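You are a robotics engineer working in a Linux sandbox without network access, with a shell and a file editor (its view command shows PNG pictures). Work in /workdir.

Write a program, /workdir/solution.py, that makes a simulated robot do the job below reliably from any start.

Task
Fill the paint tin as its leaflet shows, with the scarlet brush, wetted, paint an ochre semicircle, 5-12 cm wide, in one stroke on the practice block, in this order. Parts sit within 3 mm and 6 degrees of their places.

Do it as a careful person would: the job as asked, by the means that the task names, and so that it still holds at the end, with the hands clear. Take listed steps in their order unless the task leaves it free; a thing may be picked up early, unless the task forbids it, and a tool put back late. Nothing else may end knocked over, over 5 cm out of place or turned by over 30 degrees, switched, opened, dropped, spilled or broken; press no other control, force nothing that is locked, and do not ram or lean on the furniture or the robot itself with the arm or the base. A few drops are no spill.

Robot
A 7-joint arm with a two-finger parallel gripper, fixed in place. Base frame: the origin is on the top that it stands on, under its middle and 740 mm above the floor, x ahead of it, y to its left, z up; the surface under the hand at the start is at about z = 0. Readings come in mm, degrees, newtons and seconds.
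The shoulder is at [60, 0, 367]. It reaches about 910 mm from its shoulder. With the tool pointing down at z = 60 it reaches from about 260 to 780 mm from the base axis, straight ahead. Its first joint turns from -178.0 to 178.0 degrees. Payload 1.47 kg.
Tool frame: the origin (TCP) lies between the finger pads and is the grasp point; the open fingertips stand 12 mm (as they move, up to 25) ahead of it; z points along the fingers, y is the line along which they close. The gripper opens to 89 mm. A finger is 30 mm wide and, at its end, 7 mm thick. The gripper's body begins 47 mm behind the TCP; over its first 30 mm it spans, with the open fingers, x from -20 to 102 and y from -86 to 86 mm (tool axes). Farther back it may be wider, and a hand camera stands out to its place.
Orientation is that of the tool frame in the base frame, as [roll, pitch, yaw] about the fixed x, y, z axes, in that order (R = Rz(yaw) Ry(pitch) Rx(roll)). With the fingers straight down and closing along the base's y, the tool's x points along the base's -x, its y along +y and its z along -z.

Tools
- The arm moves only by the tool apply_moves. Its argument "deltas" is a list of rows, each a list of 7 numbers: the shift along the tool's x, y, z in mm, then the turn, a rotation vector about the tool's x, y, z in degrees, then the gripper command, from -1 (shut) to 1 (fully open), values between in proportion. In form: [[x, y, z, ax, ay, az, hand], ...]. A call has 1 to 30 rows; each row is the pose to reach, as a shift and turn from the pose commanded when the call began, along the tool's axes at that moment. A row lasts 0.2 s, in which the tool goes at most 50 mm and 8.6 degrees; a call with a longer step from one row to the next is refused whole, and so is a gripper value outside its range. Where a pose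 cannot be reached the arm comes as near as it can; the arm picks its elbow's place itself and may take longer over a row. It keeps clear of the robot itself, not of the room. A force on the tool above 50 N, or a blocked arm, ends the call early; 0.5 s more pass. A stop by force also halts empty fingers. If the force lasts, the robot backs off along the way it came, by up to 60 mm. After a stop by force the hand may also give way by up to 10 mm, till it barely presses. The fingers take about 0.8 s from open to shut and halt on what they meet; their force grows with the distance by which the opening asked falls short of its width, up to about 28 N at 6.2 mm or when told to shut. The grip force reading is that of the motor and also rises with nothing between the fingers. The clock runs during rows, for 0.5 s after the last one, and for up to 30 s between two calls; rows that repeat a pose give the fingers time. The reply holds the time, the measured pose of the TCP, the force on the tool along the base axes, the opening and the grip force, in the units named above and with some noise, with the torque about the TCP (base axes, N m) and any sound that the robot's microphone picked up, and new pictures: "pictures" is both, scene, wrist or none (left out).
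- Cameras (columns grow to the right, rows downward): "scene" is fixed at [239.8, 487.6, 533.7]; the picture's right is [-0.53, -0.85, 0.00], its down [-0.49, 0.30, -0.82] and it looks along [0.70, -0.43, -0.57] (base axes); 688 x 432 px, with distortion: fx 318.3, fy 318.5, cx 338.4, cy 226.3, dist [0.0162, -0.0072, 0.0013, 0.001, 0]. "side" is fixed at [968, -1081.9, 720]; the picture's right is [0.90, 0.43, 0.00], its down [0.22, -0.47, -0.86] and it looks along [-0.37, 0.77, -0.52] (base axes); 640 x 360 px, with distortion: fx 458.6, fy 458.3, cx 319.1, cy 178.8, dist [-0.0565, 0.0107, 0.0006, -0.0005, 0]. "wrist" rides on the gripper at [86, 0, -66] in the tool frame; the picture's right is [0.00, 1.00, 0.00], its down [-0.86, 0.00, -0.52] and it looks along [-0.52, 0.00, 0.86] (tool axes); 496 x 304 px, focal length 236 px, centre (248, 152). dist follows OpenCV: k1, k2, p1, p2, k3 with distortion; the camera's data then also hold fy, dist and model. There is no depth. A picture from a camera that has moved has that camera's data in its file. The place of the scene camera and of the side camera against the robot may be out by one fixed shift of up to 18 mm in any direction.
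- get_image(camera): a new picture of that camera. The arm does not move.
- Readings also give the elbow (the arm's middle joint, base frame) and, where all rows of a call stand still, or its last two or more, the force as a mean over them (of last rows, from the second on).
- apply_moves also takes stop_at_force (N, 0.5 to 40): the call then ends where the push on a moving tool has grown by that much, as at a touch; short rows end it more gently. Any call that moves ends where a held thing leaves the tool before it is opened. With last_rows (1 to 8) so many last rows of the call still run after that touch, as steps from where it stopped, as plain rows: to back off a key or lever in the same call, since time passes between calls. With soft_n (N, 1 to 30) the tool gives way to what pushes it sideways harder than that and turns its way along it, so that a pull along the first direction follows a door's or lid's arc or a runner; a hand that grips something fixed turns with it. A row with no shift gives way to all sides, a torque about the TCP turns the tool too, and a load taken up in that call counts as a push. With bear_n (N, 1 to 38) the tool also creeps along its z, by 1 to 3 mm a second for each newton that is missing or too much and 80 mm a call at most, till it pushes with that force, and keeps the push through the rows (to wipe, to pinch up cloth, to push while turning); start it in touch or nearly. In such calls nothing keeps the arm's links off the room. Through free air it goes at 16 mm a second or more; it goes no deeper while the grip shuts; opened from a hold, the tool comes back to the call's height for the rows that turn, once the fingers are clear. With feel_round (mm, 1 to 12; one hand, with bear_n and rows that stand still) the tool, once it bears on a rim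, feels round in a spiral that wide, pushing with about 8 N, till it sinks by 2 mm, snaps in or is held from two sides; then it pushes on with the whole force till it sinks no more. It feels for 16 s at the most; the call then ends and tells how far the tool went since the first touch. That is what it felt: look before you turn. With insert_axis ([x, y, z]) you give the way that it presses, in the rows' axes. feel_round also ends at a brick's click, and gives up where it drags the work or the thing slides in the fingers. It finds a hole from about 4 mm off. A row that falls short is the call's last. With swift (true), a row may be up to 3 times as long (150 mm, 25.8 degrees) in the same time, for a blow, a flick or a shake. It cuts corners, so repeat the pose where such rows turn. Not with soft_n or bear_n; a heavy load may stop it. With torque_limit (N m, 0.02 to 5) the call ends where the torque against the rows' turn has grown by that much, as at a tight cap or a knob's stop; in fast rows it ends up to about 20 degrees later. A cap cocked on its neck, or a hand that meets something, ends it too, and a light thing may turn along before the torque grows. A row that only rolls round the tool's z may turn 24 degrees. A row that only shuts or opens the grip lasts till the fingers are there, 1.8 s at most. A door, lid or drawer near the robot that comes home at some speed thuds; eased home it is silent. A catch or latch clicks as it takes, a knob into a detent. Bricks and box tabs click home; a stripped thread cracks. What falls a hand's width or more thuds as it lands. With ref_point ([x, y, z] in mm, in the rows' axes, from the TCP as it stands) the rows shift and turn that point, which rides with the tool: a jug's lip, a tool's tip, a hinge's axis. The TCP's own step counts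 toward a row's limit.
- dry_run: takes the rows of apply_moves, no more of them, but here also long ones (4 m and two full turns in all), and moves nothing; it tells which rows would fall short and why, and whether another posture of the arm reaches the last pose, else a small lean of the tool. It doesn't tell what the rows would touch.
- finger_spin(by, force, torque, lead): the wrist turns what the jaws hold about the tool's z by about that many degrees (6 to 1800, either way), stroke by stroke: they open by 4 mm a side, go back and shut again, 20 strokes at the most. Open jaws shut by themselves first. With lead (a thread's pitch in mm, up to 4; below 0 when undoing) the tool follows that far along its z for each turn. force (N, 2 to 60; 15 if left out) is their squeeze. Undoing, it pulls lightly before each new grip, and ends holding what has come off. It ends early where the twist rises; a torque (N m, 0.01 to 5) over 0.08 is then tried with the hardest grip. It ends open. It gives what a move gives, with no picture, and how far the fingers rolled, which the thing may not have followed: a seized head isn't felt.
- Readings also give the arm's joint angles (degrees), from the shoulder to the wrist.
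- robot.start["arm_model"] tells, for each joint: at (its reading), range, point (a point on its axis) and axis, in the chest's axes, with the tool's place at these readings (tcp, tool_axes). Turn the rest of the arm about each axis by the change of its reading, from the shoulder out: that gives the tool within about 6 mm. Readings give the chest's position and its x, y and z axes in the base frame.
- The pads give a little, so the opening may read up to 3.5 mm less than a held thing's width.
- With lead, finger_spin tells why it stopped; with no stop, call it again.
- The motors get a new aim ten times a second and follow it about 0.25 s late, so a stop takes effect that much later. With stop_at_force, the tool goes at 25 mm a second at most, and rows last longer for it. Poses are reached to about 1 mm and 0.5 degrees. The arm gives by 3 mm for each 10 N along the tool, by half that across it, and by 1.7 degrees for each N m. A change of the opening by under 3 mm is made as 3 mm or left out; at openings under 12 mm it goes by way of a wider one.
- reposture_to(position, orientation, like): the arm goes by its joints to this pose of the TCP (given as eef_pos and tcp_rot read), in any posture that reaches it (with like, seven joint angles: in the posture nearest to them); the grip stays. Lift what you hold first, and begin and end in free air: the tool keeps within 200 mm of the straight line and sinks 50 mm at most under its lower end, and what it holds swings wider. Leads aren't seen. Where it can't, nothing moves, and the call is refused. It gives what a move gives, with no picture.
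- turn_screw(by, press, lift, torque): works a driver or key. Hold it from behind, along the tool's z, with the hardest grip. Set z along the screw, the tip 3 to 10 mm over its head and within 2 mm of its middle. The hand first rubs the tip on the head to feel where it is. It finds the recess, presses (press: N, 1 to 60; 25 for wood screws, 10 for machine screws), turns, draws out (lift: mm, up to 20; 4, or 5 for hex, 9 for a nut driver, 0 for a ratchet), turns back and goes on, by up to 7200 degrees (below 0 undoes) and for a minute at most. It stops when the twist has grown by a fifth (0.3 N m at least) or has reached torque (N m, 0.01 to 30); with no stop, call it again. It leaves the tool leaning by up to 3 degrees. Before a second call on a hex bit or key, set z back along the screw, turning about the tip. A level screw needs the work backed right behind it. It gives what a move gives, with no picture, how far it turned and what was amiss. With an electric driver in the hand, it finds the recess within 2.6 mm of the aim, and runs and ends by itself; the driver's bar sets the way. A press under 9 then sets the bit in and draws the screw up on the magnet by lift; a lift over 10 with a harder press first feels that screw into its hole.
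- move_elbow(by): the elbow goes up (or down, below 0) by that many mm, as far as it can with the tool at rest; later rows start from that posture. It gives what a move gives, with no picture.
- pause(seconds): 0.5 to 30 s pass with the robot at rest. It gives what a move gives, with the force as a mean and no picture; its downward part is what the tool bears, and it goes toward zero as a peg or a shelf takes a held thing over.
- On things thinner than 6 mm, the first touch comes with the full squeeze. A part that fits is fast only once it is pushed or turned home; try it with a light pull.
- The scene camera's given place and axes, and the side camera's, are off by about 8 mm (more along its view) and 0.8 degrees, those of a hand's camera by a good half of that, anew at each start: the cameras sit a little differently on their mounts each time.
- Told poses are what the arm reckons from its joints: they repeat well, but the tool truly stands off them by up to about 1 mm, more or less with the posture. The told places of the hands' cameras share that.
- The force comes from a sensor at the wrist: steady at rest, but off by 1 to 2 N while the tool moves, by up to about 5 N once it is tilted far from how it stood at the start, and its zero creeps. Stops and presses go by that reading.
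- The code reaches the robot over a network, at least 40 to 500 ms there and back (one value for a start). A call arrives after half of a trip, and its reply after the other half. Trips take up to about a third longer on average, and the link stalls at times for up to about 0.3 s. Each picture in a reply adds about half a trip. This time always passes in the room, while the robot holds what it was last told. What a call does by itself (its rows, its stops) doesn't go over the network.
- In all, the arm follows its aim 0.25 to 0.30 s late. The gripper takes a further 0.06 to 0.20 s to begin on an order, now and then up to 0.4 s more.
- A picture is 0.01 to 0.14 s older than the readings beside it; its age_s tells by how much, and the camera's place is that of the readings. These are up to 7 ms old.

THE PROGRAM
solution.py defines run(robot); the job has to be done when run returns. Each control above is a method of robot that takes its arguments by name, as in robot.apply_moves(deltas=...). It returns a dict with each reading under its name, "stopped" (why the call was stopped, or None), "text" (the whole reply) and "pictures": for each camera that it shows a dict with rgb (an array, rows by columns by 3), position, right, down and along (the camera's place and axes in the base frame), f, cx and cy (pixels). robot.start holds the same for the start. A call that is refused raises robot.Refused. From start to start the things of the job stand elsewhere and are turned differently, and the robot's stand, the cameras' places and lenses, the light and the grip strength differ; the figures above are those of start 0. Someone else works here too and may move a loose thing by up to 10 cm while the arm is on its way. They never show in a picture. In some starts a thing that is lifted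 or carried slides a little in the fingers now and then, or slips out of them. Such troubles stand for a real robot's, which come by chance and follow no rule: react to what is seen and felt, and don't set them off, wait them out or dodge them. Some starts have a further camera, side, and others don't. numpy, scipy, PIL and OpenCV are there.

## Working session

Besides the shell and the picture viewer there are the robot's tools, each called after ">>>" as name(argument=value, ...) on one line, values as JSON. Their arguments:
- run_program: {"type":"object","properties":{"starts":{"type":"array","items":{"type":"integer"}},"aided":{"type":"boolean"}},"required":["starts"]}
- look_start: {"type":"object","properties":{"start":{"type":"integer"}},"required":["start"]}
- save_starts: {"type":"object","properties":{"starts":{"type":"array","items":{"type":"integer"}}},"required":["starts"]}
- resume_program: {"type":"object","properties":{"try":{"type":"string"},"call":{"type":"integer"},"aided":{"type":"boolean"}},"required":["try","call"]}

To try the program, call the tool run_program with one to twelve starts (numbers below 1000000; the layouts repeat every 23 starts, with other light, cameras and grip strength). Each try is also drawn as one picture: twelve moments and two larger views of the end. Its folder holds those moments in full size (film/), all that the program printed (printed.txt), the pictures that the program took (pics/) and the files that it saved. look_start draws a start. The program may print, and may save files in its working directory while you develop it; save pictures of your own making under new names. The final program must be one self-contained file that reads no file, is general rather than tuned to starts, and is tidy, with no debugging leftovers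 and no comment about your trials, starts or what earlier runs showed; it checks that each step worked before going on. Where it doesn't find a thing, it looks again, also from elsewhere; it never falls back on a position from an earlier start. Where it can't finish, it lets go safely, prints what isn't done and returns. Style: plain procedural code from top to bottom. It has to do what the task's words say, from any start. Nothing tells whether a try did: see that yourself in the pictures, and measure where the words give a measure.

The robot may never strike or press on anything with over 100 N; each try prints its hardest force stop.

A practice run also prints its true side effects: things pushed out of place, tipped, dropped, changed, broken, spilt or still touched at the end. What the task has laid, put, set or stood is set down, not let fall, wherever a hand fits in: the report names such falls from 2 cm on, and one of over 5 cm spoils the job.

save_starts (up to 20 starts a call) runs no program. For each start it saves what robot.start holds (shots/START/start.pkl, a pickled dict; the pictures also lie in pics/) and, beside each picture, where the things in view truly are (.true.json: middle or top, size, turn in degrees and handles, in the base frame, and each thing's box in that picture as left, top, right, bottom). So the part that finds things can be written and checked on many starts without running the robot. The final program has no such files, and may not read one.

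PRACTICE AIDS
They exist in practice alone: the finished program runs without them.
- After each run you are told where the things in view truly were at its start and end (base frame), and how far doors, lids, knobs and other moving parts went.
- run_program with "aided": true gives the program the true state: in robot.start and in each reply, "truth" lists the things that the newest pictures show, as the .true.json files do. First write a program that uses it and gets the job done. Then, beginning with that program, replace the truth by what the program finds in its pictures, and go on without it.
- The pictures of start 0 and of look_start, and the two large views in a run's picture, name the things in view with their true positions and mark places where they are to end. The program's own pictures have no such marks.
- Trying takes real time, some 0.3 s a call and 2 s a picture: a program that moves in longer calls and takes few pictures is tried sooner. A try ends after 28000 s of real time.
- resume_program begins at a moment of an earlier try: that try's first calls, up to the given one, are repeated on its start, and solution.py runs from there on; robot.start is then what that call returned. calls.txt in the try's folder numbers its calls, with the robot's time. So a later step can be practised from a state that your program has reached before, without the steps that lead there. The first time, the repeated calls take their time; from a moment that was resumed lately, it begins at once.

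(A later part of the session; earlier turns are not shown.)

View /workdir/v/a.png

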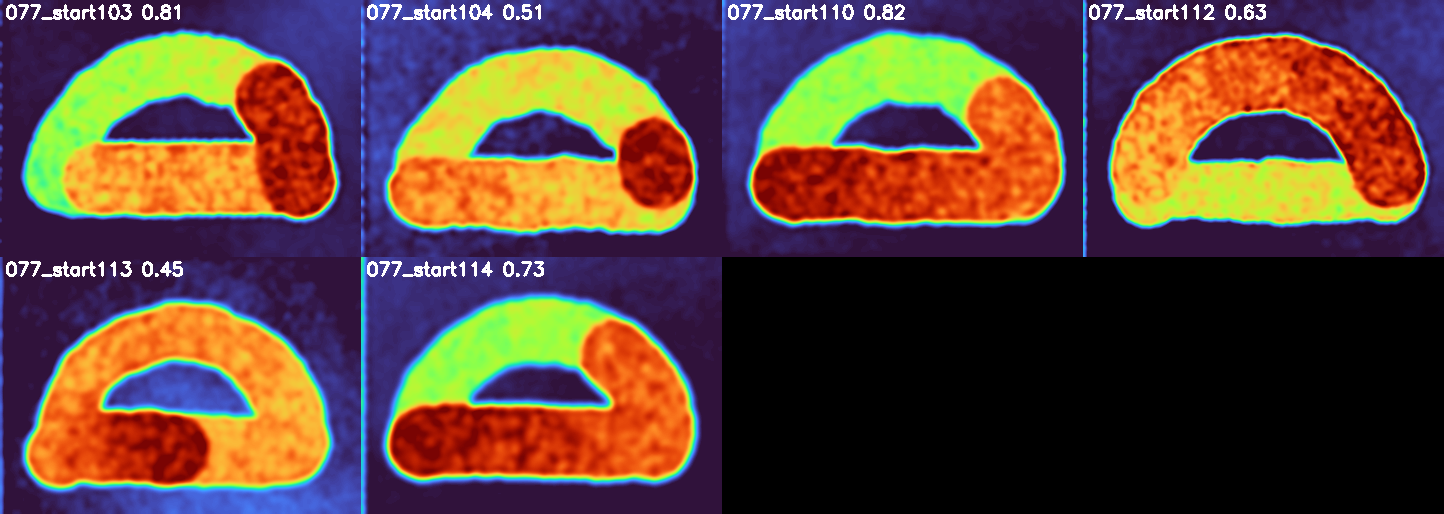

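View /workdir/runs/077_start113/film.png

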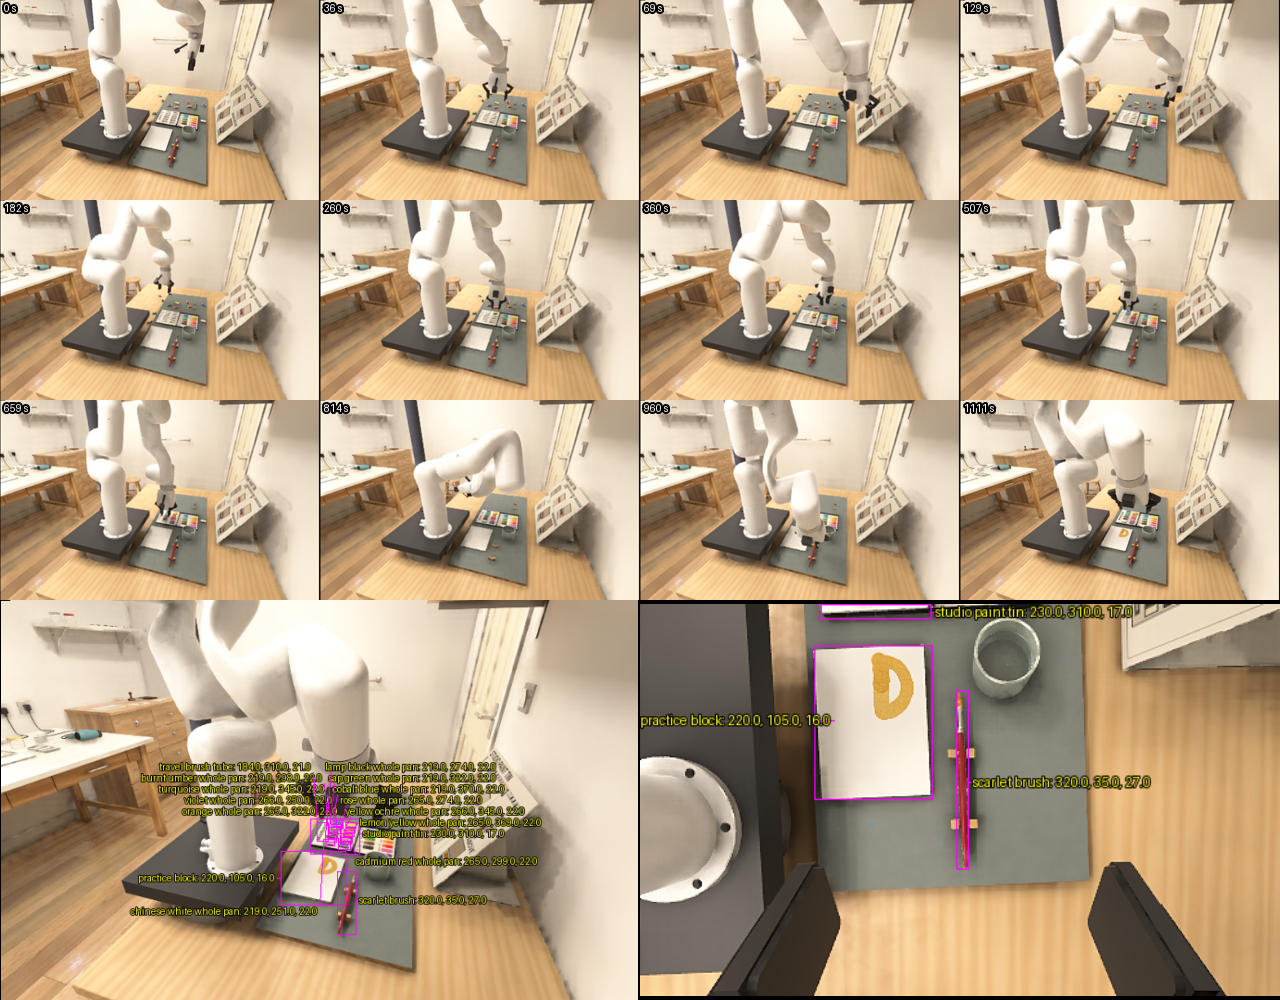

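>>> run_program(starts=[115,116,117,118,119,120,121,122,123,124,125])

```text
start 115: the program ran to its end; ended at 920 s after 473 calls; force stops 0; side effects: none; picture: runs/078_start115/film.png
truly, at the start (base frame, mm): studio paint tin middle [501.0, -149.0, 17.0], turned -45.0 degrees; lemon yellow whole pan middle [238.0, 6.0, 18.0], turned -120.0 degrees; yellow ochre whole pan middle [226.0, 84.0, 18.0], turned 141.0 degrees; orange whole pan middle [423.0, 45.0, 18.0], turned -73.0 degrees; cadmium red whole pan middle [348.0, 174.0, 18.0], turned 84.0 degrees; rose whole pan middle [233.0, -52.0, 6.0], turned 75.0 degrees; violet whole pan middle [253.0, -119.0, 6.0], turned -110.0 degrees; cobalt blue whole pan middle [371.0, 127.0, 18.0], turned -123.0 degrees; turquoise whole pan middle [346.0, -29.0, 18.0], turned -84.0 degrees; sap green whole pan middle [408.0, -73.0, 18.0], turned -130.0 degrees; burnt umber whole pan middle [418.0, -207.0, 6.0], turned 23.0 degrees; lamp black whole pan middle [482.0, -267.0, 6.0], turned -143.0 degrees; chinese white whole pan middle [644.0, 14.0, 18.0], turned 107.0 degrees; travel brush tube middle [468.0, 99.0, 24.0], turned -45.0 degrees; scarlet brush middle [759.0, -281.0, 27.0], turned 135.0 degrees; practice block middle [638.0, -302.0, 16.0], turned -45.0 degrees
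truly, at the end (base frame, mm): studio paint tin middle [502.0, -149.0, 17.0], turned -45.0 degrees; lemon yellow whole pan middle [486.0, -81.0, 22.0], turned -45.0 degrees; yellow ochre whole pan middle [503.0, -98.0, 22.0], turned -45.0 degrees; orange whole pan middle [519.0, -115.0, 22.0], turned -45.0 degrees; cadmium red whole pan middle [536.0, -132.0, 22.0], turned -46.0 degrees; rose whole pan middle [553.0, -149.0, 22.0], turned -46.0 degrees; violet whole pan middle [570.0, -166.0, 22.0], turned -45.0 degrees; cobalt blue whole pan middle [453.0, -114.0, 22.0], turned -46.0 degrees; turquoise whole pan middle [470.0, -130.0, 22.0], turned -45.0 degrees; sap green whole pan middle [486.0, -147.0, 22.0], turned -45.0 degrees; burnt umber whole pan middle [503.0, -164.0, 22.0], turned -45.0 degrees; lamp black whole pan middle [520.0, -181.0, 22.0], turned -46.0 degrees; chinese white whole pan middle [536.0, -197.0, 22.0], turned -45.0 degrees; travel brush tube middle [469.0, -181.0, 20.0], turned -46.0 degrees; scarlet brush middle [760.0, -283.0, 27.0], turned 134.0 degrees; practice block middle [638.0, -302.0, 16.0], turned -45.0 degrees
The tin is filled and the semicircle is painted.

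start 116: the program ran to its end; ended at 1149 s after 498 calls; force stops 0; side effects: none; picture: runs/078_start116/film.png
truly, at the start (base frame, mm): studio paint tin middle [490.0, 230.0, 17.0], turned 0.0 degrees; lemon yellow whole pan middle [285.0, 69.0, 6.0], turned 3.0 degrees; yellow ochre whole pan middle [175.0, 28.0, 6.0], turned -94.0 degrees; orange whole pan middle [516.0, 447.0, 18.0], turned -37.0 degrees; cadmium red whole pan middle [254.0, 426.0, 18.0], turned -70.0 degrees; rose whole pan middle [158.0, 193.0, 18.0], turned 166.0 degrees; violet whole pan middle [276.0, 250.0, 18.0], turned -150.0 degrees; cobalt blue whole pan middle [190.0, 420.0, 18.0], turned -53.0 degrees; turquoise whole pan middle [224.0, 256.0, 18.0], turned 140.0 degrees; sap green whole pan middle [363.0, 257.0, 18.0], turned 170.0 degrees; burnt umber whole pan middle [191.0, 138.0, 14.0], turned 6.0 degrees; lamp black whole pan middle [509.0, 129.0, 12.0], turned -28.0 degrees; chinese white whole pan middle [373.0, 408.0, 18.0], turned 90.0 degrees; travel brush tube middle [290.0, 380.0, 24.0], turned 0.0 degrees; scarlet brush middle [765.0, 320.0, 27.0], turned 180.0 degrees; practice block middle [695.0, 220.0, 16.0], turned 0.0 degrees
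truly, at the end (base frame, mm): studio paint tin middle [490.0, 229.0, 17.0], turned 0.0 degrees; lemon yellow whole pan middle [430.0, 265.0, 22.0], turned -180.0 degrees; yellow ochre whole pan middle [454.0, 265.0, 22.0], turned -180.0 degrees; orange whole pan middle [477.0, 265.0, 22.0], turned -180.0 degrees; cadmium red whole pan middle [501.0, 265.0, 22.0], turned -179.0 degrees; rose whole pan middle [525.0, 265.0, 22.0], turned -180.0 degrees; violet whole pan middle [549.0, 266.0, 22.0], turned -179.0 degrees; cobalt blue whole pan middle [430.0, 219.0, 22.0], turned 0.0 degrees; turquoise whole pan middle [454.0, 219.0, 22.0], turned -180.0 degrees; sap green whole pan middle [478.0, 219.0, 22.0], turned -180.0 degrees; burnt umber whole pan middle [501.0, 219.0, 22.0], turned -180.0 degrees; lamp black whole pan middle [526.0, 219.0, 22.0], turned 180.0 degrees; chinese white whole pan middle [549.0, 219.0, 22.0], turned 0.0 degrees; travel brush tube middle [490.0, 183.0, 20.0], turned 0.0 degrees; scarlet brush middle [766.0, 318.0, 27.0], turned -177.0 degrees; practice block middle [695.0, 220.0, 16.0], turned 0.0 degrees
Trying again: the pan did not show as it was
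Trying again: the fingers met something on the way down
Trying again: the pan did not show as it was
The tin is filled and the semicircle is painted.

start 117: the program ran to its end; ended at 1486 s after 688 calls; force stops 0; side effects: none; picture: runs/078_start117/film.png
truly, at the start (base frame, mm): studio paint tin middle [490.0, 230.0, 17.0], turned 0.0 degrees; lemon yellow whole pan middle [389.0, 127.0, 6.0], turned 126.0 degrees; yellow ochre whole pan middle [165.0, 206.0, 18.0], turned 116.0 degrees; orange whole pan middle [450.0, 475.0, 13.0], turned -22.0 degrees; cadmium red whole pan middle [193.0, 417.0, 18.0], turned 153.0 degrees; rose whole pan middle [169.0, 153.0, 18.0], turned -171.0 degrees; violet whole pan middle [568.0, 135.0, 13.0], turned 155.0 degrees; cobalt blue whole pan middle [245.0, 424.0, 18.0], turned -46.0 degrees; turquoise whole pan middle [119.0, 257.0, 18.0], turned -43.0 degrees; sap green whole pan middle [236.0, 217.0, 18.0], turned 142.0 degrees; burnt umber whole pan middle [297.0, 122.0, 10.0], turned 122.0 degrees; lamp black whole pan middle [235.0, 134.0, 13.0], turned 141.0 degrees; chinese white whole pan middle [367.0, 345.0, 18.0], turned -120.0 degrees; travel brush tube middle [290.0, 380.0, 24.0], turned 0.0 degrees; scarlet brush middle [765.0, 320.0, 27.0], turned 180.0 degrees; practice block middle [695.0, 220.0, 16.0], turned 0.0 degrees
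truly, at the end (base frame, mm): studio paint tin middle [489.0, 229.0, 17.0], turned 0.0 degrees; lemon yellow whole pan middle [429.0, 265.0, 22.0], turned 180.0 degrees; yellow ochre whole pan middle [453.0, 265.0, 22.0], turned 180.0 degrees; orange whole pan middle [476.0, 265.0, 22.0], turned 0.0 degrees; cadmium red whole pan middle [500.0, 265.0, 22.0], turned 0.0 degrees; rose whole pan middle [525.0, 265.0, 22.0], turned -179.0 degrees; violet whole pan middle [548.0, 265.0, 22.0], turned 180.0 degrees; cobalt blue whole pan middle [429.0, 219.0, 22.0], turned -180.0 degrees; turquoise whole pan middle [453.0, 219.0, 22.0], turned 0.0 degrees; sap green whole pan middle [476.0, 219.0, 22.0], turned 180.0 degrees; burnt umber whole pan middle [501.0, 219.0, 22.0], turned 0.0 degrees; lamp black whole pan middle [525.0, 219.0, 22.0], turned -180.0 degrees; chinese white whole pan middle [549.0, 219.0, 22.0], turned 180.0 degrees; travel brush tube middle [490.0, 184.0, 21.0], turned 0.0 degrees; scarlet brush middle [763.0, 320.0, 27.0], turned -92.0 degrees; practice block middle [695.0, 220.0, 16.0], turned 0.0 degrees
Trying again: it did not go into its place
Trying again: it did not go into its place
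The tin is filled and the semicircle is painted.

start 118: the program ran to its end; ended at 991 s after 474 calls; force stops 0; side effects: none; picture: runs/078_start118/film.png
truly, at the start (base frame, mm): studio paint tin middle [230.0, 360.0, 17.0], turned -90.0 degrees; lemon yellow whole pan middle [247.0, 553.0, 18.0], turned 79.0 degrees; yellow ochre whole pan middle [129.0, 636.0, 11.0], turned 50.0 degrees; orange whole pan middle [454.0, 579.0, 18.0], turned 126.0 degrees; cadmium red whole pan middle [281.0, 724.0, 18.0], turned -98.0 degrees; rose whole pan middle [63.0, 560.0, 6.0], turned 177.0 degrees; violet whole pan middle [200.0, 514.0, 18.0], turned 165.0 degrees; cobalt blue whole pan middle [331.0, 706.0, 18.0], turned 2.0 degrees; turquoise whole pan middle [222.0, 743.0, 18.0], turned -116.0 degrees; sap green whole pan middle [150.0, 493.0, 18.0], turned -147.0 degrees; burnt umber whole pan middle [200.0, 678.0, 18.0], turned 47.0 degrees; lamp black whole pan middle [127.0, 692.0, 6.0], turned 170.0 degrees; chinese white whole pan middle [469.0, 382.0, 16.0], turned -119.0 degrees; travel brush tube middle [380.0, 560.0, 24.0], turned -90.0 degrees; scarlet brush middle [320.0, 85.0, 27.0], turned 90.0 degrees; practice block middle [220.0, 155.0, 16.0], turned -90.0 degrees
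truly, at the end (base frame, mm): studio paint tin middle [230.0, 360.0, 17.0], turned -90.0 degrees; lemon yellow whole pan middle [265.0, 419.0, 22.0], turned 90.0 degrees; yellow ochre whole pan middle [265.0, 396.0, 22.0], turned -90.0 degrees; orange whole pan middle [266.0, 372.0, 22.0], turned 89.0 degrees; cadmium red whole pan middle [265.0, 348.0, 22.0], turned 90.0 degrees; rose whole pan middle [265.0, 324.0, 22.0], turned 90.0 degrees; violet whole pan middle [266.0, 300.0, 22.0], turned 90.0 degrees; cobalt blue whole pan middle [220.0, 420.0, 22.0], turned 90.0 degrees; turquoise whole pan middle [219.0, 396.0, 22.0], turned -90.0 degrees; sap green whole pan middle [220.0, 372.0, 22.0], turned -90.0 degrees; burnt umber whole pan middle [219.0, 349.0, 22.0], turned 90.0 degrees; lamp black whole pan middle [219.0, 325.0, 22.0], turned -90.0 degrees; chinese white whole pan middle [219.0, 300.0, 22.0], turned 90.0 degrees; travel brush tube middle [184.0, 359.0, 20.0], turned -90.0 degrees; scarlet brush middle [319.0, 85.0, 27.0], turned 88.0 degrees; practice block middle [220.0, 155.0, 16.0], turned -90.0 degrees
The tin is filled and the semicircle is painted.

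start 119: the program ran to its end; ended at 1073 s after 529 calls; force stops 0; side effects: none; picture: runs/078_start119/film.png
truly, at the start (base frame, mm): studio paint tin middle [227.0, 415.0, 17.0], turned -91.0 degrees; lemon yellow whole pan middle [150.0, 785.0, 18.0], turned 30.0 degrees; yellow ochre whole pan middle [213.0, 551.0, 18.0], turned 108.0 degrees; orange whole pan middle [431.0, 302.0, 18.0], turned -9.0 degrees; cadmium red whole pan middle [276.0, 562.0, 18.0], turned 91.0 degrees; rose whole pan middle [148.0, 558.0, 18.0], turned 40.0 degrees; violet whole pan middle [253.0, 784.0, 18.0], turned -153.0 degrees; cobalt blue whole pan middle [416.0, 664.0, 18.0], turned 106.0 degrees; turquoise whole pan middle [130.0, 707.0, 10.0], turned 166.0 degrees; sap green whole pan middle [245.0, 687.0, 18.0], turned 178.0 degrees; burnt umber whole pan middle [224.0, 600.0, 18.0], turned -64.0 degrees; lamp black whole pan middle [131.0, 502.0, 12.0], turned -51.0 degrees; chinese white whole pan middle [447.0, 559.0, 18.0], turned -12.0 degrees; travel brush tube middle [380.0, 613.0, 24.0], turned -91.0 degrees; scarlet brush middle [313.0, 139.0, 27.0], turned 89.0 degrees; practice block middle [214.0, 210.0, 16.0], turned -91.0 degrees
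truly, at the end (base frame, mm): studio paint tin middle [227.0, 412.0, 17.0], turned -91.0 degrees; lemon yellow whole pan middle [264.0, 471.0, 22.0], turned 89.0 degrees; yellow ochre whole pan middle [263.0, 448.0, 22.0], turned 89.0 degrees; orange whole pan middle [263.0, 423.0, 22.0], turned 89.0 degrees; cadmium red whole pan middle [263.0, 400.0, 22.0], turned -91.0 degrees; rose whole pan middle [263.0, 377.0, 22.0], turned -91.0 degrees; violet whole pan middle [263.0, 352.0, 22.0], turned -90.0 degrees; cobalt blue whole pan middle [218.0, 471.0, 22.0], turned 89.0 degrees; turquoise whole pan middle [218.0, 448.0, 22.0], turned 89.0 degrees; sap green whole pan middle [217.0, 424.0, 22.0], turned 89.0 degrees; burnt umber whole pan middle [217.0, 400.0, 22.0], turned 89.0 degrees; lamp black whole pan middle [217.0, 376.0, 22.0], turned -91.0 degrees; chinese white whole pan middle [217.0, 352.0, 22.0], turned 89.0 degrees; travel brush tube middle [180.0, 413.0, 20.0], turned -91.0 degrees; scarlet brush middle [313.0, 141.0, 27.0], turned 3.0 degrees; practice block middle [214.0, 210.0, 16.0], turned -91.0 degrees
The tin is filled and the semicircle is painted.

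start 120: the program ran to its end; ended at 1229 s after 564 calls; force stops 0; side effects: none; picture: runs/078_start120/film.png
truly, at the start (base frame, mm): studio paint tin middle [230.0, 360.0, 17.0], turned -90.0 degrees; lemon yellow whole pan middle [251.0, 739.0, 18.0], turned 38.0 degrees; yellow ochre whole pan middle [154.0, 731.0, 18.0], turned 0.0 degrees; orange whole pan middle [469.0, 553.0, 16.0], turned -110.0 degrees; cadmium red whole pan middle [377.0, 730.0, 18.0], turned -1.0 degrees; rose whole pan middle [242.0, 632.0, 18.0], turned -14.0 degrees; violet whole pan middle [259.0, 516.0, 18.0], turned -14.0 degrees; cobalt blue whole pan middle [330.0, 724.0, 18.0], turned 67.0 degrees; turquoise whole pan middle [131.0, 684.0, 6.0], turned 175.0 degrees; sap green whole pan middle [129.0, 611.0, 12.0], turned 66.0 degrees; burnt umber whole pan middle [104.0, 542.0, 6.0], turned -125.0 degrees; lamp black whole pan middle [135.0, 415.0, 13.0], turned -83.0 degrees; chinese white whole pan middle [405.0, 475.0, 18.0], turned -86.0 degrees; travel brush tube middle [380.0, 560.0, 24.0], turned -90.0 degrees; scarlet brush middle [320.0, 85.0, 27.0], turned 90.0 degrees; practice block middle [220.0, 155.0, 16.0], turned -90.0 degrees
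truly, at the end (base frame, mm): studio paint tin middle [230.0, 360.0, 17.0], turned -90.0 degrees; lemon yellow whole pan middle [266.0, 419.0, 22.0], turned -90.0 degrees; yellow ochre whole pan middle [266.0, 396.0, 22.0], turned -90.0 degrees; orange whole pan middle [266.0, 371.0, 22.0], turned -90.0 degrees; cadmium red whole pan middle [265.0, 347.0, 22.0], turned -90.0 degrees; rose whole pan middle [266.0, 323.0, 22.0], turned -90.0 degrees; violet whole pan middle [266.0, 300.0, 22.0], turned -90.0 degrees; cobalt blue whole pan middle [220.0, 419.0, 22.0], turned 90.0 degrees; turquoise whole pan middle [220.0, 395.0, 22.0], turned 90.0 degrees; sap green whole pan middle [220.0, 371.0, 22.0], turned 90.0 degrees; burnt umber whole pan middle [220.0, 348.0, 22.0], turned 90.0 degrees; lamp black whole pan middle [220.0, 323.0, 22.0], turned -90.0 degrees; chinese white whole pan middle [220.0, 300.0, 22.0], turned -90.0 degrees; travel brush tube middle [184.0, 359.0, 21.0], turned -90.0 degrees; scarlet brush middle [320.0, 86.0, 27.0], turned 93.0 degrees; practice block middle [220.0, 155.0, 16.0], turned -90.0 degrees
Trying again: the fingers met something on the way down
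The tin is filled and the semicircle is painted.

start 121: the program ran to its end; ended at 1070 s after 479 calls; force stops 0; side effects: none; picture: runs/078_start121/film.png
truly, at the start (base frame, mm): studio paint tin middle [429.0, 81.0, 17.0], turned -134.0 degrees; lemon yellow whole pan middle [584.0, 229.0, 18.0], turned 117.0 degrees; yellow ochre whole pan middle [404.0, 208.0, 10.0], turned -54.0 degrees; orange whole pan middle [667.0, 13.0, 18.0], turned -162.0 degrees; cadmium red whole pan middle [766.0, 237.0, 18.0], turned 23.0 degrees; rose whole pan middle [565.0, 276.0, 18.0], turned 74.0 degrees; violet whole pan middle [391.0, 416.0, 6.0], turned -81.0 degrees; cobalt blue whole pan middle [762.0, 127.0, 18.0], turned 119.0 degrees; turquoise whole pan middle [460.0, 274.0, 6.0], turned -47.0 degrees; sap green whole pan middle [522.0, 191.0, 18.0], turned -131.0 degrees; burnt umber whole pan middle [642.0, 351.0, 18.0], turned 94.0 degrees; lamp black whole pan middle [585.0, 323.0, 18.0], turned 103.0 degrees; chinese white whole pan middle [645.0, 138.0, 18.0], turned 146.0 degrees; travel brush tube middle [677.0, 120.0, 24.0], turned -134.0 degrees; scarlet brush middle [303.0, -179.0, 27.0], turned 46.0 degrees; practice block middle [280.0, -59.0, 16.0], turned -134.0 degrees
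truly, at the end (base frame, mm): studio paint tin middle [430.0, 81.0, 17.0], turned -134.0 degrees; lemon yellow whole pan middle [497.0, 98.0, 22.0], turned 46.0 degrees; yellow ochre whole pan middle [480.0, 82.0, 22.0], turned -134.0 degrees; orange whole pan middle [464.0, 65.0, 22.0], turned -134.0 degrees; cadmium red whole pan middle [447.0, 47.0, 22.0], turned -134.0 degrees; rose whole pan middle [431.0, 30.0, 22.0], turned 46.0 degrees; violet whole pan middle [415.0, 13.0, 22.0], turned -134.0 degrees; cobalt blue whole pan middle [464.0, 130.0, 22.0], turned 46.0 degrees; turquoise whole pan middle [448.0, 113.0, 22.0], turned -134.0 degrees; sap green whole pan middle [431.0, 97.0, 22.0], turned -134.0 degrees; burnt umber whole pan middle [415.0, 79.0, 22.0], turned -134.0 degrees; lamp black whole pan middle [398.0, 62.0, 22.0], turned 46.0 degrees; chinese white whole pan middle [382.0, 45.0, 22.0], turned 46.0 degrees; travel brush tube middle [397.0, 113.0, 21.0], turned -134.0 degrees; scarlet brush middle [303.0, -179.0, 27.0], turned 45.0 degrees; practice block middle [280.0, -59.0, 16.0], turned -134.0 degrees
The tin is filled and the semicircle is painted.

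start 122: the program ran to its end; ended at 946 s after 506 calls; force stops 0; side effects: none; picture: runs/078_start122/film.png
truly, at the start (base frame, mm): studio paint tin middle [490.0, 230.0, 17.0], turned 0.0 degrees; lemon yellow whole pan middle [270.0, 94.0, 6.0], turned 146.0 degrees; yellow ochre whole pan middle [231.0, 245.0, 18.0], turned -6.0 degrees; orange whole pan middle [550.0, 456.0, 18.0], turned 172.0 degrees; cadmium red whole pan middle [99.0, 302.0, 18.0], turned -133.0 degrees; rose whole pan middle [130.0, 235.0, 18.0], turned -179.0 degrees; violet whole pan middle [328.0, 232.0, 18.0], turned -49.0 degrees; cobalt blue whole pan middle [124.0, 383.0, 18.0], turned 116.0 degrees; turquoise whole pan middle [208.0, 159.0, 18.0], turned -116.0 degrees; sap green whole pan middle [394.0, 128.0, 6.0], turned -166.0 degrees; burnt umber whole pan middle [181.0, 6.0, 6.0], turned 122.0 degrees; lamp black whole pan middle [346.0, 129.0, 6.0], turned -112.0 degrees; chinese white whole pan middle [278.0, 474.0, 13.0], turned 1.0 degrees; travel brush tube middle [290.0, 380.0, 24.0], turned 0.0 degrees; scarlet brush middle [765.0, 320.0, 27.0], turned 180.0 degrees; practice block middle [695.0, 220.0, 16.0], turned 0.0 degrees
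truly, at the end (base frame, mm): studio paint tin middle [490.0, 230.0, 17.0], turned 0.0 degrees; lemon yellow whole pan middle [430.0, 266.0, 22.0], turned 0.0 degrees; yellow ochre whole pan middle [454.0, 266.0, 22.0], turned 0.0 degrees; orange whole pan middle [478.0, 266.0, 22.0], turned -180.0 degrees; cadmium red whole pan middle [501.0, 265.0, 22.0], turned 0.0 degrees; rose whole pan middle [526.0, 265.0, 22.0], turned -180.0 degrees; violet whole pan middle [549.0, 265.0, 22.0], turned 0.0 degrees; cobalt blue whole pan middle [430.0, 219.0, 22.0], turned 180.0 degrees; turquoise whole pan middle [454.0, 220.0, 22.0], turned 0.0 degrees; sap green whole pan middle [477.0, 219.0, 22.0], turned 0.0 degrees; burnt umber whole pan middle [502.0, 220.0, 22.0], turned -179.0 degrees; lamp black whole pan middle [525.0, 220.0, 22.0], turned -180.0 degrees; chinese white whole pan middle [550.0, 219.0, 22.0], turned 0.0 degrees; travel brush tube middle [489.0, 183.0, 21.0], turned 0.0 degrees; scarlet brush middle [766.0, 318.0, 27.0], turned -98.0 degrees; practice block middle [695.0, 220.0, 16.0], turned 0.0 degrees
Trying again: the arm stopped on its way (the held thing left the tool; the commanded pose is now the measured one)
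The tin is filled and the semicircle is painted.

start 123: the program ran to its end; ended at 949 s after 498 calls; force stops 0; side effects: none; picture: runs/078_start123/film.png
truly, at the start (base frame, mm): studio paint tin middle [423.0, 85.0, 17.0], turned -136.0 degrees; lemon yellow whole pan middle [437.0, 427.0, 6.0], turned 162.0 degrees; yellow ochre whole pan middle [674.0, 398.0, 18.0], turned 101.0 degrees; orange whole pan middle [648.0, 163.0, 18.0], turned 66.0 degrees; cadmium red whole pan middle [753.0, 227.0, 18.0], turned 7.0 degrees; rose whole pan middle [427.0, 368.0, 6.0], turned 51.0 degrees; violet whole pan middle [225.0, 142.0, 6.0], turned 143.0 degrees; cobalt blue whole pan middle [677.0, 250.0, 18.0], turned 151.0 degrees; turquoise whole pan middle [643.0, 350.0, 18.0], turned -146.0 degrees; sap green whole pan middle [414.0, 218.0, 6.0], turned 54.0 degrees; burnt umber whole pan middle [494.0, 468.0, 6.0], turned -148.0 degrees; lamp black whole pan middle [712.0, 347.0, 18.0], turned -98.0 degrees; chinese white whole pan middle [515.0, -120.0, 18.0], turned 88.0 degrees; travel brush tube middle [671.0, 116.0, 24.0], turned -136.0 degrees; scarlet brush middle [288.0, -171.0, 27.0], turned 44.0 degrees; practice block middle [269.0, -51.0, 16.0], turned -136.0 degrees
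truly, at the end (base frame, mm): studio paint tin middle [423.0, 85.0, 17.0], turned -136.0 degrees; lemon yellow whole pan middle [491.0, 100.0, 22.0], turned 44.0 degrees; yellow ochre whole pan middle [474.0, 83.0, 22.0], turned -136.0 degrees; orange whole pan middle [457.0, 68.0, 22.0], turned 44.0 degrees; cadmium red whole pan middle [440.0, 50.0, 22.0], turned -136.0 degrees; rose whole pan middle [422.0, 34.0, 22.0], turned -136.0 degrees; violet whole pan middle [406.0, 17.0, 22.0], turned 44.0 degrees; cobalt blue whole pan middle [459.0, 133.0, 22.0], turned -136.0 degrees; turquoise whole pan middle [442.0, 117.0, 22.0], turned -136.0 degrees; sap green whole pan middle [425.0, 99.0, 22.0], turned 44.0 degrees; burnt umber whole pan middle [407.0, 83.0, 22.0], turned 44.0 degrees; lamp black whole pan middle [391.0, 67.0, 22.0], turned 44.0 degrees; chinese white whole pan middle [374.0, 50.0, 22.0], turned 44.0 degrees; travel brush tube middle [392.0, 119.0, 20.0], turned -136.0 degrees; scarlet brush middle [287.0, -172.0, 27.0], turned 44.0 degrees; practice block middle [269.0, -51.0, 16.0], turned -136.0 degrees
Trying again: the tin could not be measured
The tin is filled and the semicircle is painted.

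start 124: the program ran to its end; ended at 1743 s after 750 calls; force stops 0; side effects: none; picture: runs/078_start124/film.png
truly, at the start (base frame, mm): studio paint tin middle [230.0, 310.0, 17.0], turned -90.0 degrees; lemon yellow whole pan middle [154.0, 492.0, 18.0], turned -86.0 degrees; yellow ochre whole pan middle [205.0, 689.0, 18.0], turned -49.0 degrees; orange whole pan middle [452.0, 306.0, 18.0], turned -17.0 degrees; cadmium red whole pan middle [343.0, 601.0, 18.0], turned -24.0 degrees; rose whole pan middle [131.0, 641.0, 12.0], turned -126.0 degrees; violet whole pan middle [251.0, 442.0, 18.0], turned -94.0 degrees; cobalt blue whole pan middle [301.0, 680.0, 18.0], turned -172.0 degrees; turquoise whole pan middle [86.0, 504.0, 6.0], turned -45.0 degrees; sap green whole pan middle [219.0, 524.0, 18.0], turned -83.0 degrees; burnt umber whole pan middle [256.0, 672.0, 18.0], turned 4.0 degrees; lamp black whole pan middle [245.0, 608.0, 18.0], turned -112.0 degrees; chinese white whole pan middle [429.0, 519.0, 18.0], turned -16.0 degrees; travel brush tube middle [381.0, 510.0, 24.0], turned -90.0 degrees; scarlet brush middle [320.0, 35.0, 27.0], turned 90.0 degrees; practice block middle [220.0, 105.0, 16.0], turned -90.0 degrees
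truly, at the end (base frame, mm): studio paint tin middle [229.0, 310.0, 17.0], turned -90.0 degrees; lemon yellow whole pan middle [265.0, 369.0, 22.0], turned -90.0 degrees; yellow ochre whole pan middle [265.0, 345.0, 22.0], turned -90.0 degrees; orange whole pan middle [265.0, 322.0, 22.0], turned -90.0 degrees; cadmium red whole pan middle [265.0, 298.0, 22.0], turned 90.0 degrees; rose whole pan middle [265.0, 274.0, 22.0], turned -90.0 degrees; violet whole pan middle [265.0, 251.0, 22.0], turned 90.0 degrees; cobalt blue whole pan middle [219.0, 369.0, 22.0], turned 90.0 degrees; turquoise whole pan middle [219.0, 345.0, 22.0], turned -90.0 degrees; sap green whole pan middle [219.0, 321.0, 22.0], turned -90.0 degrees; burnt umber whole pan middle [219.0, 297.0, 22.0], turned 90.0 degrees; lamp black whole pan middle [219.0, 274.0, 22.0], turned 91.0 degrees; chinese white whole pan middle [219.0, 251.0, 22.0], turned -89.0 degrees; travel brush tube middle [184.0, 310.0, 21.0], turned -90.0 degrees; scarlet brush middle [320.0, 32.0, 27.0], turned 89.0 degrees; practice block middle [220.0, 105.0, 16.0], turned -90.0 degrees
Trying again: the tip did not meet the paint where it should
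Trying again: the tip did not meet the paint where it should
Trying again: the tip did not meet the paint where it should
Trying again: the tip did not meet the paint where it should
Trying again: the tip did not meet the paint where it should
Trying again: the tip did not meet the paint where it should
Not done: the semicircle, putting the brush back

start 125: the program ran to its end; ended at 1013 s after 529 calls; force stops 0; side effects: none; picture: runs/078_start125/film.png
truly, at the start (base frame, mm): studio paint tin middle [469.0, 195.0, 17.0], turned -136.0 degrees; lemon yellow whole pan middle [662.0, 419.0, 18.0], turned -168.0 degrees; yellow ochre whole pan middle [511.0, 460.0, 6.0], turned -31.0 degrees; orange whole pan middle [644.0, 164.0, 18.0], turned -49.0 degrees; cadmium red whole pan middle [718.0, 300.0, 18.0], turned -71.0 degrees; rose whole pan middle [550.0, 397.0, 15.0], turned 32.0 degrees; violet whole pan middle [398.0, 261.0, 12.0], turned 72.0 degrees; cobalt blue whole pan middle [805.0, 321.0, 18.0], turned -1.0 degrees; turquoise whole pan middle [555.0, 297.0, 18.0], turned 31.0 degrees; sap green whole pan middle [712.0, 456.0, 18.0], turned -3.0 degrees; burnt umber whole pan middle [575.0, 339.0, 18.0], turned -90.0 degrees; lamp black whole pan middle [509.0, 327.0, 18.0], turned -25.0 degrees; chinese white whole pan middle [731.0, 145.0, 18.0], turned -174.0 degrees; travel brush tube middle [718.0, 225.0, 24.0], turned -136.0 degrees; scarlet brush middle [332.0, -60.0, 27.0], turned 44.0 degrees; practice block middle [314.0, 61.0, 16.0], turned -136.0 degrees
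truly, at the end (base frame, mm): studio paint tin middle [470.0, 196.0, 17.0], turned -136.0 degrees; lemon yellow whole pan middle [537.0, 211.0, 22.0], turned 43.0 degrees; yellow ochre whole pan middle [520.0, 195.0, 22.0], turned -136.0 degrees; orange whole pan middle [503.0, 178.0, 22.0], turned -136.0 degrees; cadmium red whole pan middle [486.0, 162.0, 22.0], turned 43.0 degrees; rose whole pan middle [469.0, 145.0, 22.0], turned 44.0 degrees; violet whole pan middle [451.0, 129.0, 22.0], turned 44.0 degrees; cobalt blue whole pan middle [506.0, 244.0, 22.0], turned 43.0 degrees; turquoise whole pan middle [489.0, 228.0, 22.0], turned 43.0 degrees; sap green whole pan middle [471.0, 212.0, 22.0], turned 44.0 degrees; burnt umber whole pan middle [453.0, 195.0, 22.0], turned 44.0 degrees; lamp black whole pan middle [437.0, 178.0, 22.0], turned -137.0 degrees; chinese white whole pan middle [420.0, 161.0, 22.0], turned 43.0 degrees; travel brush tube middle [437.0, 229.0, 21.0], turned -136.0 degrees; scarlet brush middle [334.0, -59.0, 27.0], turned 44.0 degrees; practice block middle [314.0, 61.0, 16.0], turned -136.0 degrees
The tin is filled and the semicircle is painted.
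```

```bash
cd /workdir; cat dev/p/h_paint.py
```

```text
# ---------------------------------------------------------------- painting
#
# A hold on the brush is (side, tilt, aside, ahead, lever): side 0 has the camera towards the handle's end
# and 180 towards the tip, and tilt is the tool's tilt at which the brush lies level. Under a push of a few
# newtons the brush pivots between the pads, about a point that lies aside and ahead of the TCP and a
# lever's length from the tip. So the tip is kept on a surface by rolling the hand steadily about that
# point, by the "feed".

def brush_tool(hold, tip, yaw, slope, feed=0.0):
    """The tool's pose with the brush's tip at a point and its handle rising at a slope towards yaw."""
    side, tilt, aside, ahead, lever = hold
    sign = -1 if side else 1
    R = hand_down(yaw + side, tilt + (slope + feed) * sign)
    return tip + about_z(yaw) @ about_y(-slope) @ [lever, 0, 0] + R @ [aside * sign, 0, -ahead], R


def pivoted(hold, feed):
    side, tilt, *pivot = hold
    return side, tilt + feed * (-1 if side else 1), *pivot


def on_brush(hold, along, across=(0,)):
    """Points of the held brush in the tool's frame, by their distances from its tip and from its axis."""
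    return to_local(brush_tool(hold, np.zeros(3), 0, 0), grid_points(along, across, (0,)))


def brush_balls(hold):
    along = np.arange(0, 201, 12.5)
    return np.c_[on_brush(hold, along), np.minimum(along / 3, 5)]


def keep_brush(hold):
    S["hold"], S["load"] = hold, brush_balls(hold)


def measure_brush(view):
    """Note how far the brush has slid in the fingers, by where its scarlet handle begins."""
    along = np.arange(30, 62, 0.25)
    points = to_base(tool_pose(), on_brush(S["hold"], along, np.arange(-2, 2.1, 0.5)))
    rgb = seen_at(view, points)[0].reshape(len(along), -1, 3)
    redness = np.median((rgb[..., 0] - rgb[..., 1]) / (rgb.sum(axis=2) + 30), axis=1)
    rise = gaussian_filter1d(redness, 4, order=1)
    if rise.max() < 0.012:
        raise Trouble("the brush does not show in the fingers as it should")
    keep_brush((*S["hold"][:4], S["hold"][4] + FERRULE_END - along[rise.argmax()]))


def lying_brush_tool(hold, pose, level):
    return brush_tool(hold, to_base(pose, [-100, 0, level]), heading(pose[1][:, 0]), 0)


def steepening_feed(hold):
    """The feed that brings the brush as near the fingers' direction as it can be pressed."""
    return hold[1] - 45


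def steepening_path(hold, yaw, slope):
    """Each path is a list of (tip, slope, feed). This one presses the handle's end on a free place."""
    tip = S["free place"] + 2.5 * UP - about_z(yaw) @ about_y(-slope) @ [200, 0, 0]
    return [(tip, slope, feed) for feed in np.linspace(0, steepening_feed(hold) - 1.5, 16)]


def dipping_path(hold, yaw, slope):
    return [(S["cup"][0] - about_z(yaw) @ [11, 0, 0] + UP * 30, slope, 0)]


def rubbing_path(hold, yaw, slope):
    return [(to_base(well_pose(OCHRE), [0, 5 * np.sin(k * np.pi / 4), PAN[2]]), slope, feed)
            for k, feed in enumerate(np.linspace(2, RUB_FEED + 1, 73))]


def chatter(path, yaw):
    """How apt the tip is to hop, as it does where a steep brush is pushed along."""
    return max(-(b[0] - a[0]) @ about_z(yaw)[:, 0] / (np.linalg.norm(b[0] - a[0]) + 0.1) * np.tan(np.radians(a[1]))
               for a, b in zip(path, path[1:] + path[-1:]))


def paper_frame(place):
    """A frame at a place on the practice block, which faces the way that the tin does."""
    centre, R = S["block"]
    R = R @ about_z(180 * (R[:, 0] @ S["tin"][1][:, 0] < 0))
    return to_base((centre, R), [*place, PAPER_TOP]), R


def stroke_path(hold, yaw, slope):
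    """The semicircle, gone round in the smoothest way."""
    angles = np.linspace(0, np.pi, 10)
    figure = np.r_[np.c_[-np.cos(angles), np.sin(angles), 0 * angles], grid_points((0.33, -0.33, -1), (0,), (0,))]
    paths = []
    for mirror, order in itertools.product((1, -1), (1, -1)):
        tips = FIGURE_RADIUS * (figure[::order] * [mirror, 1, 1] - [0, 0.5, 0])
        tips = to_base(paper_frame(S["figure place"]), tips)
        run = np.r_[0, np.cumsum(np.linalg.norm(np.diff(tips, axis=0), axis=1))]
        landing = [(tips[0], slope, feed) for feed in (-6, -3, 0)]
        paths.append(landing + [(tip, slope + (LAST_SLOPE - slope) * part, 3 + (STROKE_FEED - 3) * part)
                                for tip, part in zip(tips, run / run[-1])])
    return min(paths, key=lambda path: chatter(path, yaw))


# For each stage: its path, the slopes that suit it, and the height from which the brush comes down.
STAGES = {"steepen": (steepening_path, (-25, -21), HOVER), "dip": (dipping_path, (50, 45, 55), CUP_TOP + 20),
          "rub": (rubbing_path, (40, 35), HOVER), "stroke": (stroke_path, (27, 31, 35, 39), HOVER)}


def plan_stage(name, hold):
    """The direction and slope of the brush in which the arm best does a stage, or None."""
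    path_for, slopes, top = STAGES[name]
    load, plans = brush_balls(hold), []
    for slope, yaw in itertools.product(slopes, range(0, 360, 20)):
        path = path_for(hold, yaw, slope)
        poses = [brush_tool(hold, tip, yaw, *rest) for tip, *rest in path]
        checked = poses[::len(poses) // 17 + 1] + [poses[-1], (poses[-1][0] + 30 * UP, poses[-1][1])]
        raised = load[to_base(poses[0], load[:, :3])[:, 2] > top + 20]
        room = min(hand_room(*pose, 10, ("clutter",), raised) for pose in checked)
        reach = plan_reach(*poses[0], 10, (), load, top) if room > 3 else None
        end = reach and follow_poses(reach["hover"], checked, 10, ("clutter",), room=1, margin=8)
        if end is not None and within_limits(reach["hover"], 8):
            cost = awkwardness(reach["hover"]) + awkwardness(end) + 3 * abs(slopes[0] - slope) + 2 * max(0, 20 - room)
            cost += 80 * chatter(path, yaw) * (name == "stroke")
            plans.append({**reach, "yaw": yaw, "slope": slope, "start": path[0][0], "poses": poses, "cost": cost})
    return min(plans, key=lambda plan: plan["cost"] + 0.5 * effort(plan["hover"]), default=None)


def brush_grips(places):
    """The ways to take the brush at distances from its tip, each as deep in the fingers as the floor allows."""
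    level, plans = brush_level(), []
    for along, side, tilt in itertools.product(places, (180, 0), (0, 10, 19, 22, 26, 31)):
        floor = max(*levels_near(to_base(S["brush"], [along - 100, 0, 0]), 20), 0 if brush_on_rests() else level - 5)
        aside = 15 - tilt / 6
        grip, lever = (side, -tilt if side else tilt, aside), along - aside
        p, R = lying_brush_tool((*grip, tip_ahead(10), lever), S["brush"], level)
        depth = min(12, (p[2] - lowest(R, 10) - floor - 1.5) / -R[2, 2])
        hold = *grip, tip_ahead(10) - depth, lever
        reach = plan_reach(*lying_brush_tool(hold, S["brush"], level), 30, ("brush",), brush_balls(hold))
        if depth > 1 and reach is not None:
            cost = 2 * awkwardness(reach["hover"]) + 3 * (12 - depth) + abs(along - BRUSH_GRIP)
            plans.append({**reach, "hold": hold, "cost": cost})
    return plans


def painting_grips():
    """Choose a blank place on the block: the grips, with the tip in the camera's sight, that do for all stages."""
    grips = [plan for plan in brush_grips([BRUSH_GRIP]) if plan["hold"][0] == 180]
    blank = [place for place in FIGURE_PLACES if place not in S["figures"]]
    for place in sorted(blank, key=lambda place: abs(np.linalg.norm(paper_frame(place)[0] - S["shoulder"]) - 600)):
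        S["figure place"], plans = place, []
        for plan in grips:
            stages = [plan_stage(name, pivoted(plan["hold"], steepening_feed(plan["hold"]) + feed))
                      for name, feed in (("dip", 0), ("rub", 0), ("stroke", RUB_FEED))]
            if all(stages):
                plans.append({**plan, "cost": plan["cost"] + sum(stage["cost"] for stage in stages)})
        if plans:
            return plans
    raise Trouble("no blank place on the block can be painted on")


def brush_on_rests():
    x, y, _ = to_local(S["brush home"], S["brush"][0])
    return abs(x) < 30 and abs(y) < 5 and S["brush"][1][:, 0] @ S["brush home"][1][:, 0] > 0.99


def brush_level():
    """The height of the brush's middle: on its rests, or on the highest things on both sides of its balance."""
    if brush_on_rests():
        return BRUSH_LEVEL
    along = range(-95, 96, 10)
    points = to_base(S["brush"], grid_points(along, (0,), (0,)))
    floor = {x: TRAY_TOP if on_tin(point) else levels_near(point, 0)[0] for x, point in zip(along, points)}
    return 5 + max(np.interp(-10, (a, b), (floor[a], floor[b])) for a in along for b in along if a < -10 < b)


def take_brush(plans):
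    if not plans:
        raise Trouble("no way to hold the brush")
    plan = min(plans, key=lambda option: option["cost"])
    score, pose = refine_thing("brush", [hover_over(plan)], S["brush"], brush_level())
    if score < 0.45 or abs(to_local(S["brush"], pose[0])[1]) > 4:
        raise Trouble("the brush is no longer as it was")
    drop_box("brush")
    take(plan, 9.7)
    S["held"] = "brush"
    keep_brush(plan["hold"])


def go_to_stage(name):
    plan = plan_stage(name, S["hold"])
    carry_to(plan)
    return plan


def steepen_brush():
    """Pivot the brush in the fingers, so that its tip points more nearly the way that they do."""
    for S["free place"] in free_places(60)[:24:2]:
        if plan_stage("steepen", S["hold"]) is not None:
            break
    poses = go_to_stage("steepen")["poses"]
    if move_to(*poses[0], 8, stop_at_force=8) or run_rows(poses, stop_at_force=15):
        raise Trouble("the brush did not pivot")
    keep_brush(pivoted(S["hold"], steepening_feed(S["hold"])))
    withdraw()


def wet_brush():
    plan = go_to_stage("dip")
    p, R = plan["tool"]
    move_to(p + plan["lift"], R)
    if move_to(p, R, 5, stop_at_force=4):
        raise Trouble("the brush met something in the cup")
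    command("pause", seconds=1.5)
    check_hold()
    withdraw(10)


def lift_brush(feed, level):
    keep_brush(pivoted(S["hold"], feed))
    move_by(UP * (HOVER - level + 3), 8)
    S["way out"] = None


def take_up_paint():
    """Feel for the ochre paint with the tip, and rub on it."""
    find_tin_again()
    plan = go_to_stage("rub")
    measure_brush(look())
    yaw, slope = plan["yaw"], plan["slope"]
    path = rubbing_path(S["hold"], yaw, slope)
    high = touch_down(*brush_tool(S["hold"], path[0][0], yaw, slope), 2, 9)
    if abs(high) > 8:
        raise Trouble("the tip did not meet the paint where it should")
    keep_brush(pivoted(S["hold"], -np.degrees(high / S["hold"][4] / np.cos(np.radians(slope)))))
    for first in range(0, len(path), 25):
        run_rows([brush_tool(S["hold"], tip, yaw, *rest) for tip, *rest in path[first:first + 25]], stop_at_force=15)
    lift_brush(RUB_FEED, WELL_FLOOR + 2 * PAN[2])


def tuft_is_ochre(view):
    """Whether the held brush's tuft shows a strong yellow, against the white of the block."""
    points = to_base(tool_pose(), on_brush(S["hold"], TUFT + np.arange(-4, 4.1, 0.5), np.arange(-4, 4.1, 0.5)))
    tuft = seen_at(view, points)[0] / S["white"]
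    paper = seen_at(view, level_grid(S["block"], -BLOCK, BLOCK, PAPER_TOP, 3))[0].mean(axis=2)
    return np.percentile(tuft[:, 0] - tuft[:, 2], 85) > 0.45 * np.percentile(paper, 75)


def make_stroke():
    """The whole figure in one slow call, from above the paper to above it again."""
    view = find_again("block", 230)
    measure_brush(view)
    if not tuft_is_ochre(view):
        raise Trouble("the brush did not take up enough paint")
    plan = go_to_stage("stroke")
    poses, S["figures"][S["figure place"]] = plan["poses"], plan["start"]
    stopped = run_rows(poses + [(poses[-1][0] + 8 * UP, poses[-1][1])], stop_at_force=20)
    lift_brush(STROKE_FEED - 1, PAPER_TOP)
    if stopped:
        raise Trouble("the stroke was cut short")


def return_brush():
    """Lay the brush down with the fingers between its rests. Where the hand cannot tilt enough, they press it level."""
    side, level_at, *pivot = S["hold"]
    along = pivot[0] + pivot[2]
    home = to_base(S["brush home"], [np.clip(along, 93, 123) - along, 0, 0]), S["brush home"][1]
    for tilt in level_at + np.array(sorted(range(-45, 46, 3), key=abs)):
        reach = plan_reach(*lying_brush_tool((side, tilt, *pivot), home, BRUSH_LEVEL), 26, (), S["load"])
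        if reach is not None and hand_room(*reach["tool"], 10, ("clutter",)) > 1:
            carry_to(reach)
            touch_down(*reach["tool"], 4 if tilt == level_at else 11, 1.5)
            let_go(26)
            return set_thing("brush", home)
    raise Trouble("the brush's rests cannot be reached")


def put_brush_away():
    """See that the brush lies on its rests, and put it there if it does not."""
    find_again("brush", 200)
    if brush_on_rests():
        return True
    take_brush(brush_grips([BRUSH_GRIP, 72, 130]))
    return_brush()
    return False


def is_one_line(rgb, excused):
    """Whether a picture, at a pixel to the mm, shows a closed line of paint over 5 cm wide, and unbroken.

    Where the tip has hopped, the line has a gap, a neck, or a narrow dark spot where its parts overlap.
    """
    line = warmth(rgb) > np.percentile(warmth(rgb)[~excused], 15) + 0.06
    core = distance_transform_edt(np.pad(line | excused, 1))[1:-1, 1:-1] > 4.5
    enclosed = binary_fill_holes(core) & ~line & ~excused
    if enclosed.sum() < 80 or np.count_nonzero(line.sum(axis=0) > 3) < 55:
        return False
    density = np.log(np.median(rgb[enclosed, 1]) / (cv2.GaussianBlur(rgb[..., 1], (0, 0), 0.6) + 1))
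    broad = cv2.morphologyEx(density, cv2.MORPH_OPEN, cv2.getStructuringElement(cv2.MORPH_ELLIPSE, (11, 11)))
    spots = density - broad > 0.47 * np.maximum(broad, np.median(density[core & ~excused]))
    return np.sum(spots & core & ~excused) < 4


def semicircle_shows():
    """Look at the last figure on the block. Its two ends may overlap."""
    place, start = list(S["figures"].items())[-1]
    set_opening(89)
    view = find_again("block", 230)
    points = level_grid(paper_frame(place), (-42, -30), (42, 30), 0, 1)
    rgb, visible = seen_at(view, points)
    return is_one_line(rgb, ~visible | (np.linalg.norm(points - start, axis=2) < 17))


def paint():
    """One try at the semicircle, on a blank place of the block: True once it shows there."""
    if S["figures"] and semicircle_shows():
        return True
    find_again("block", 230)
    find_again("cup", 190)
    if not put_brush_away():
        return False
    take_brush(painting_grips())
    steepen_brush()
    wet_brush()
    take_up_paint()
    make_stroke()
    return_brush()
    return semicircle_shows()
```

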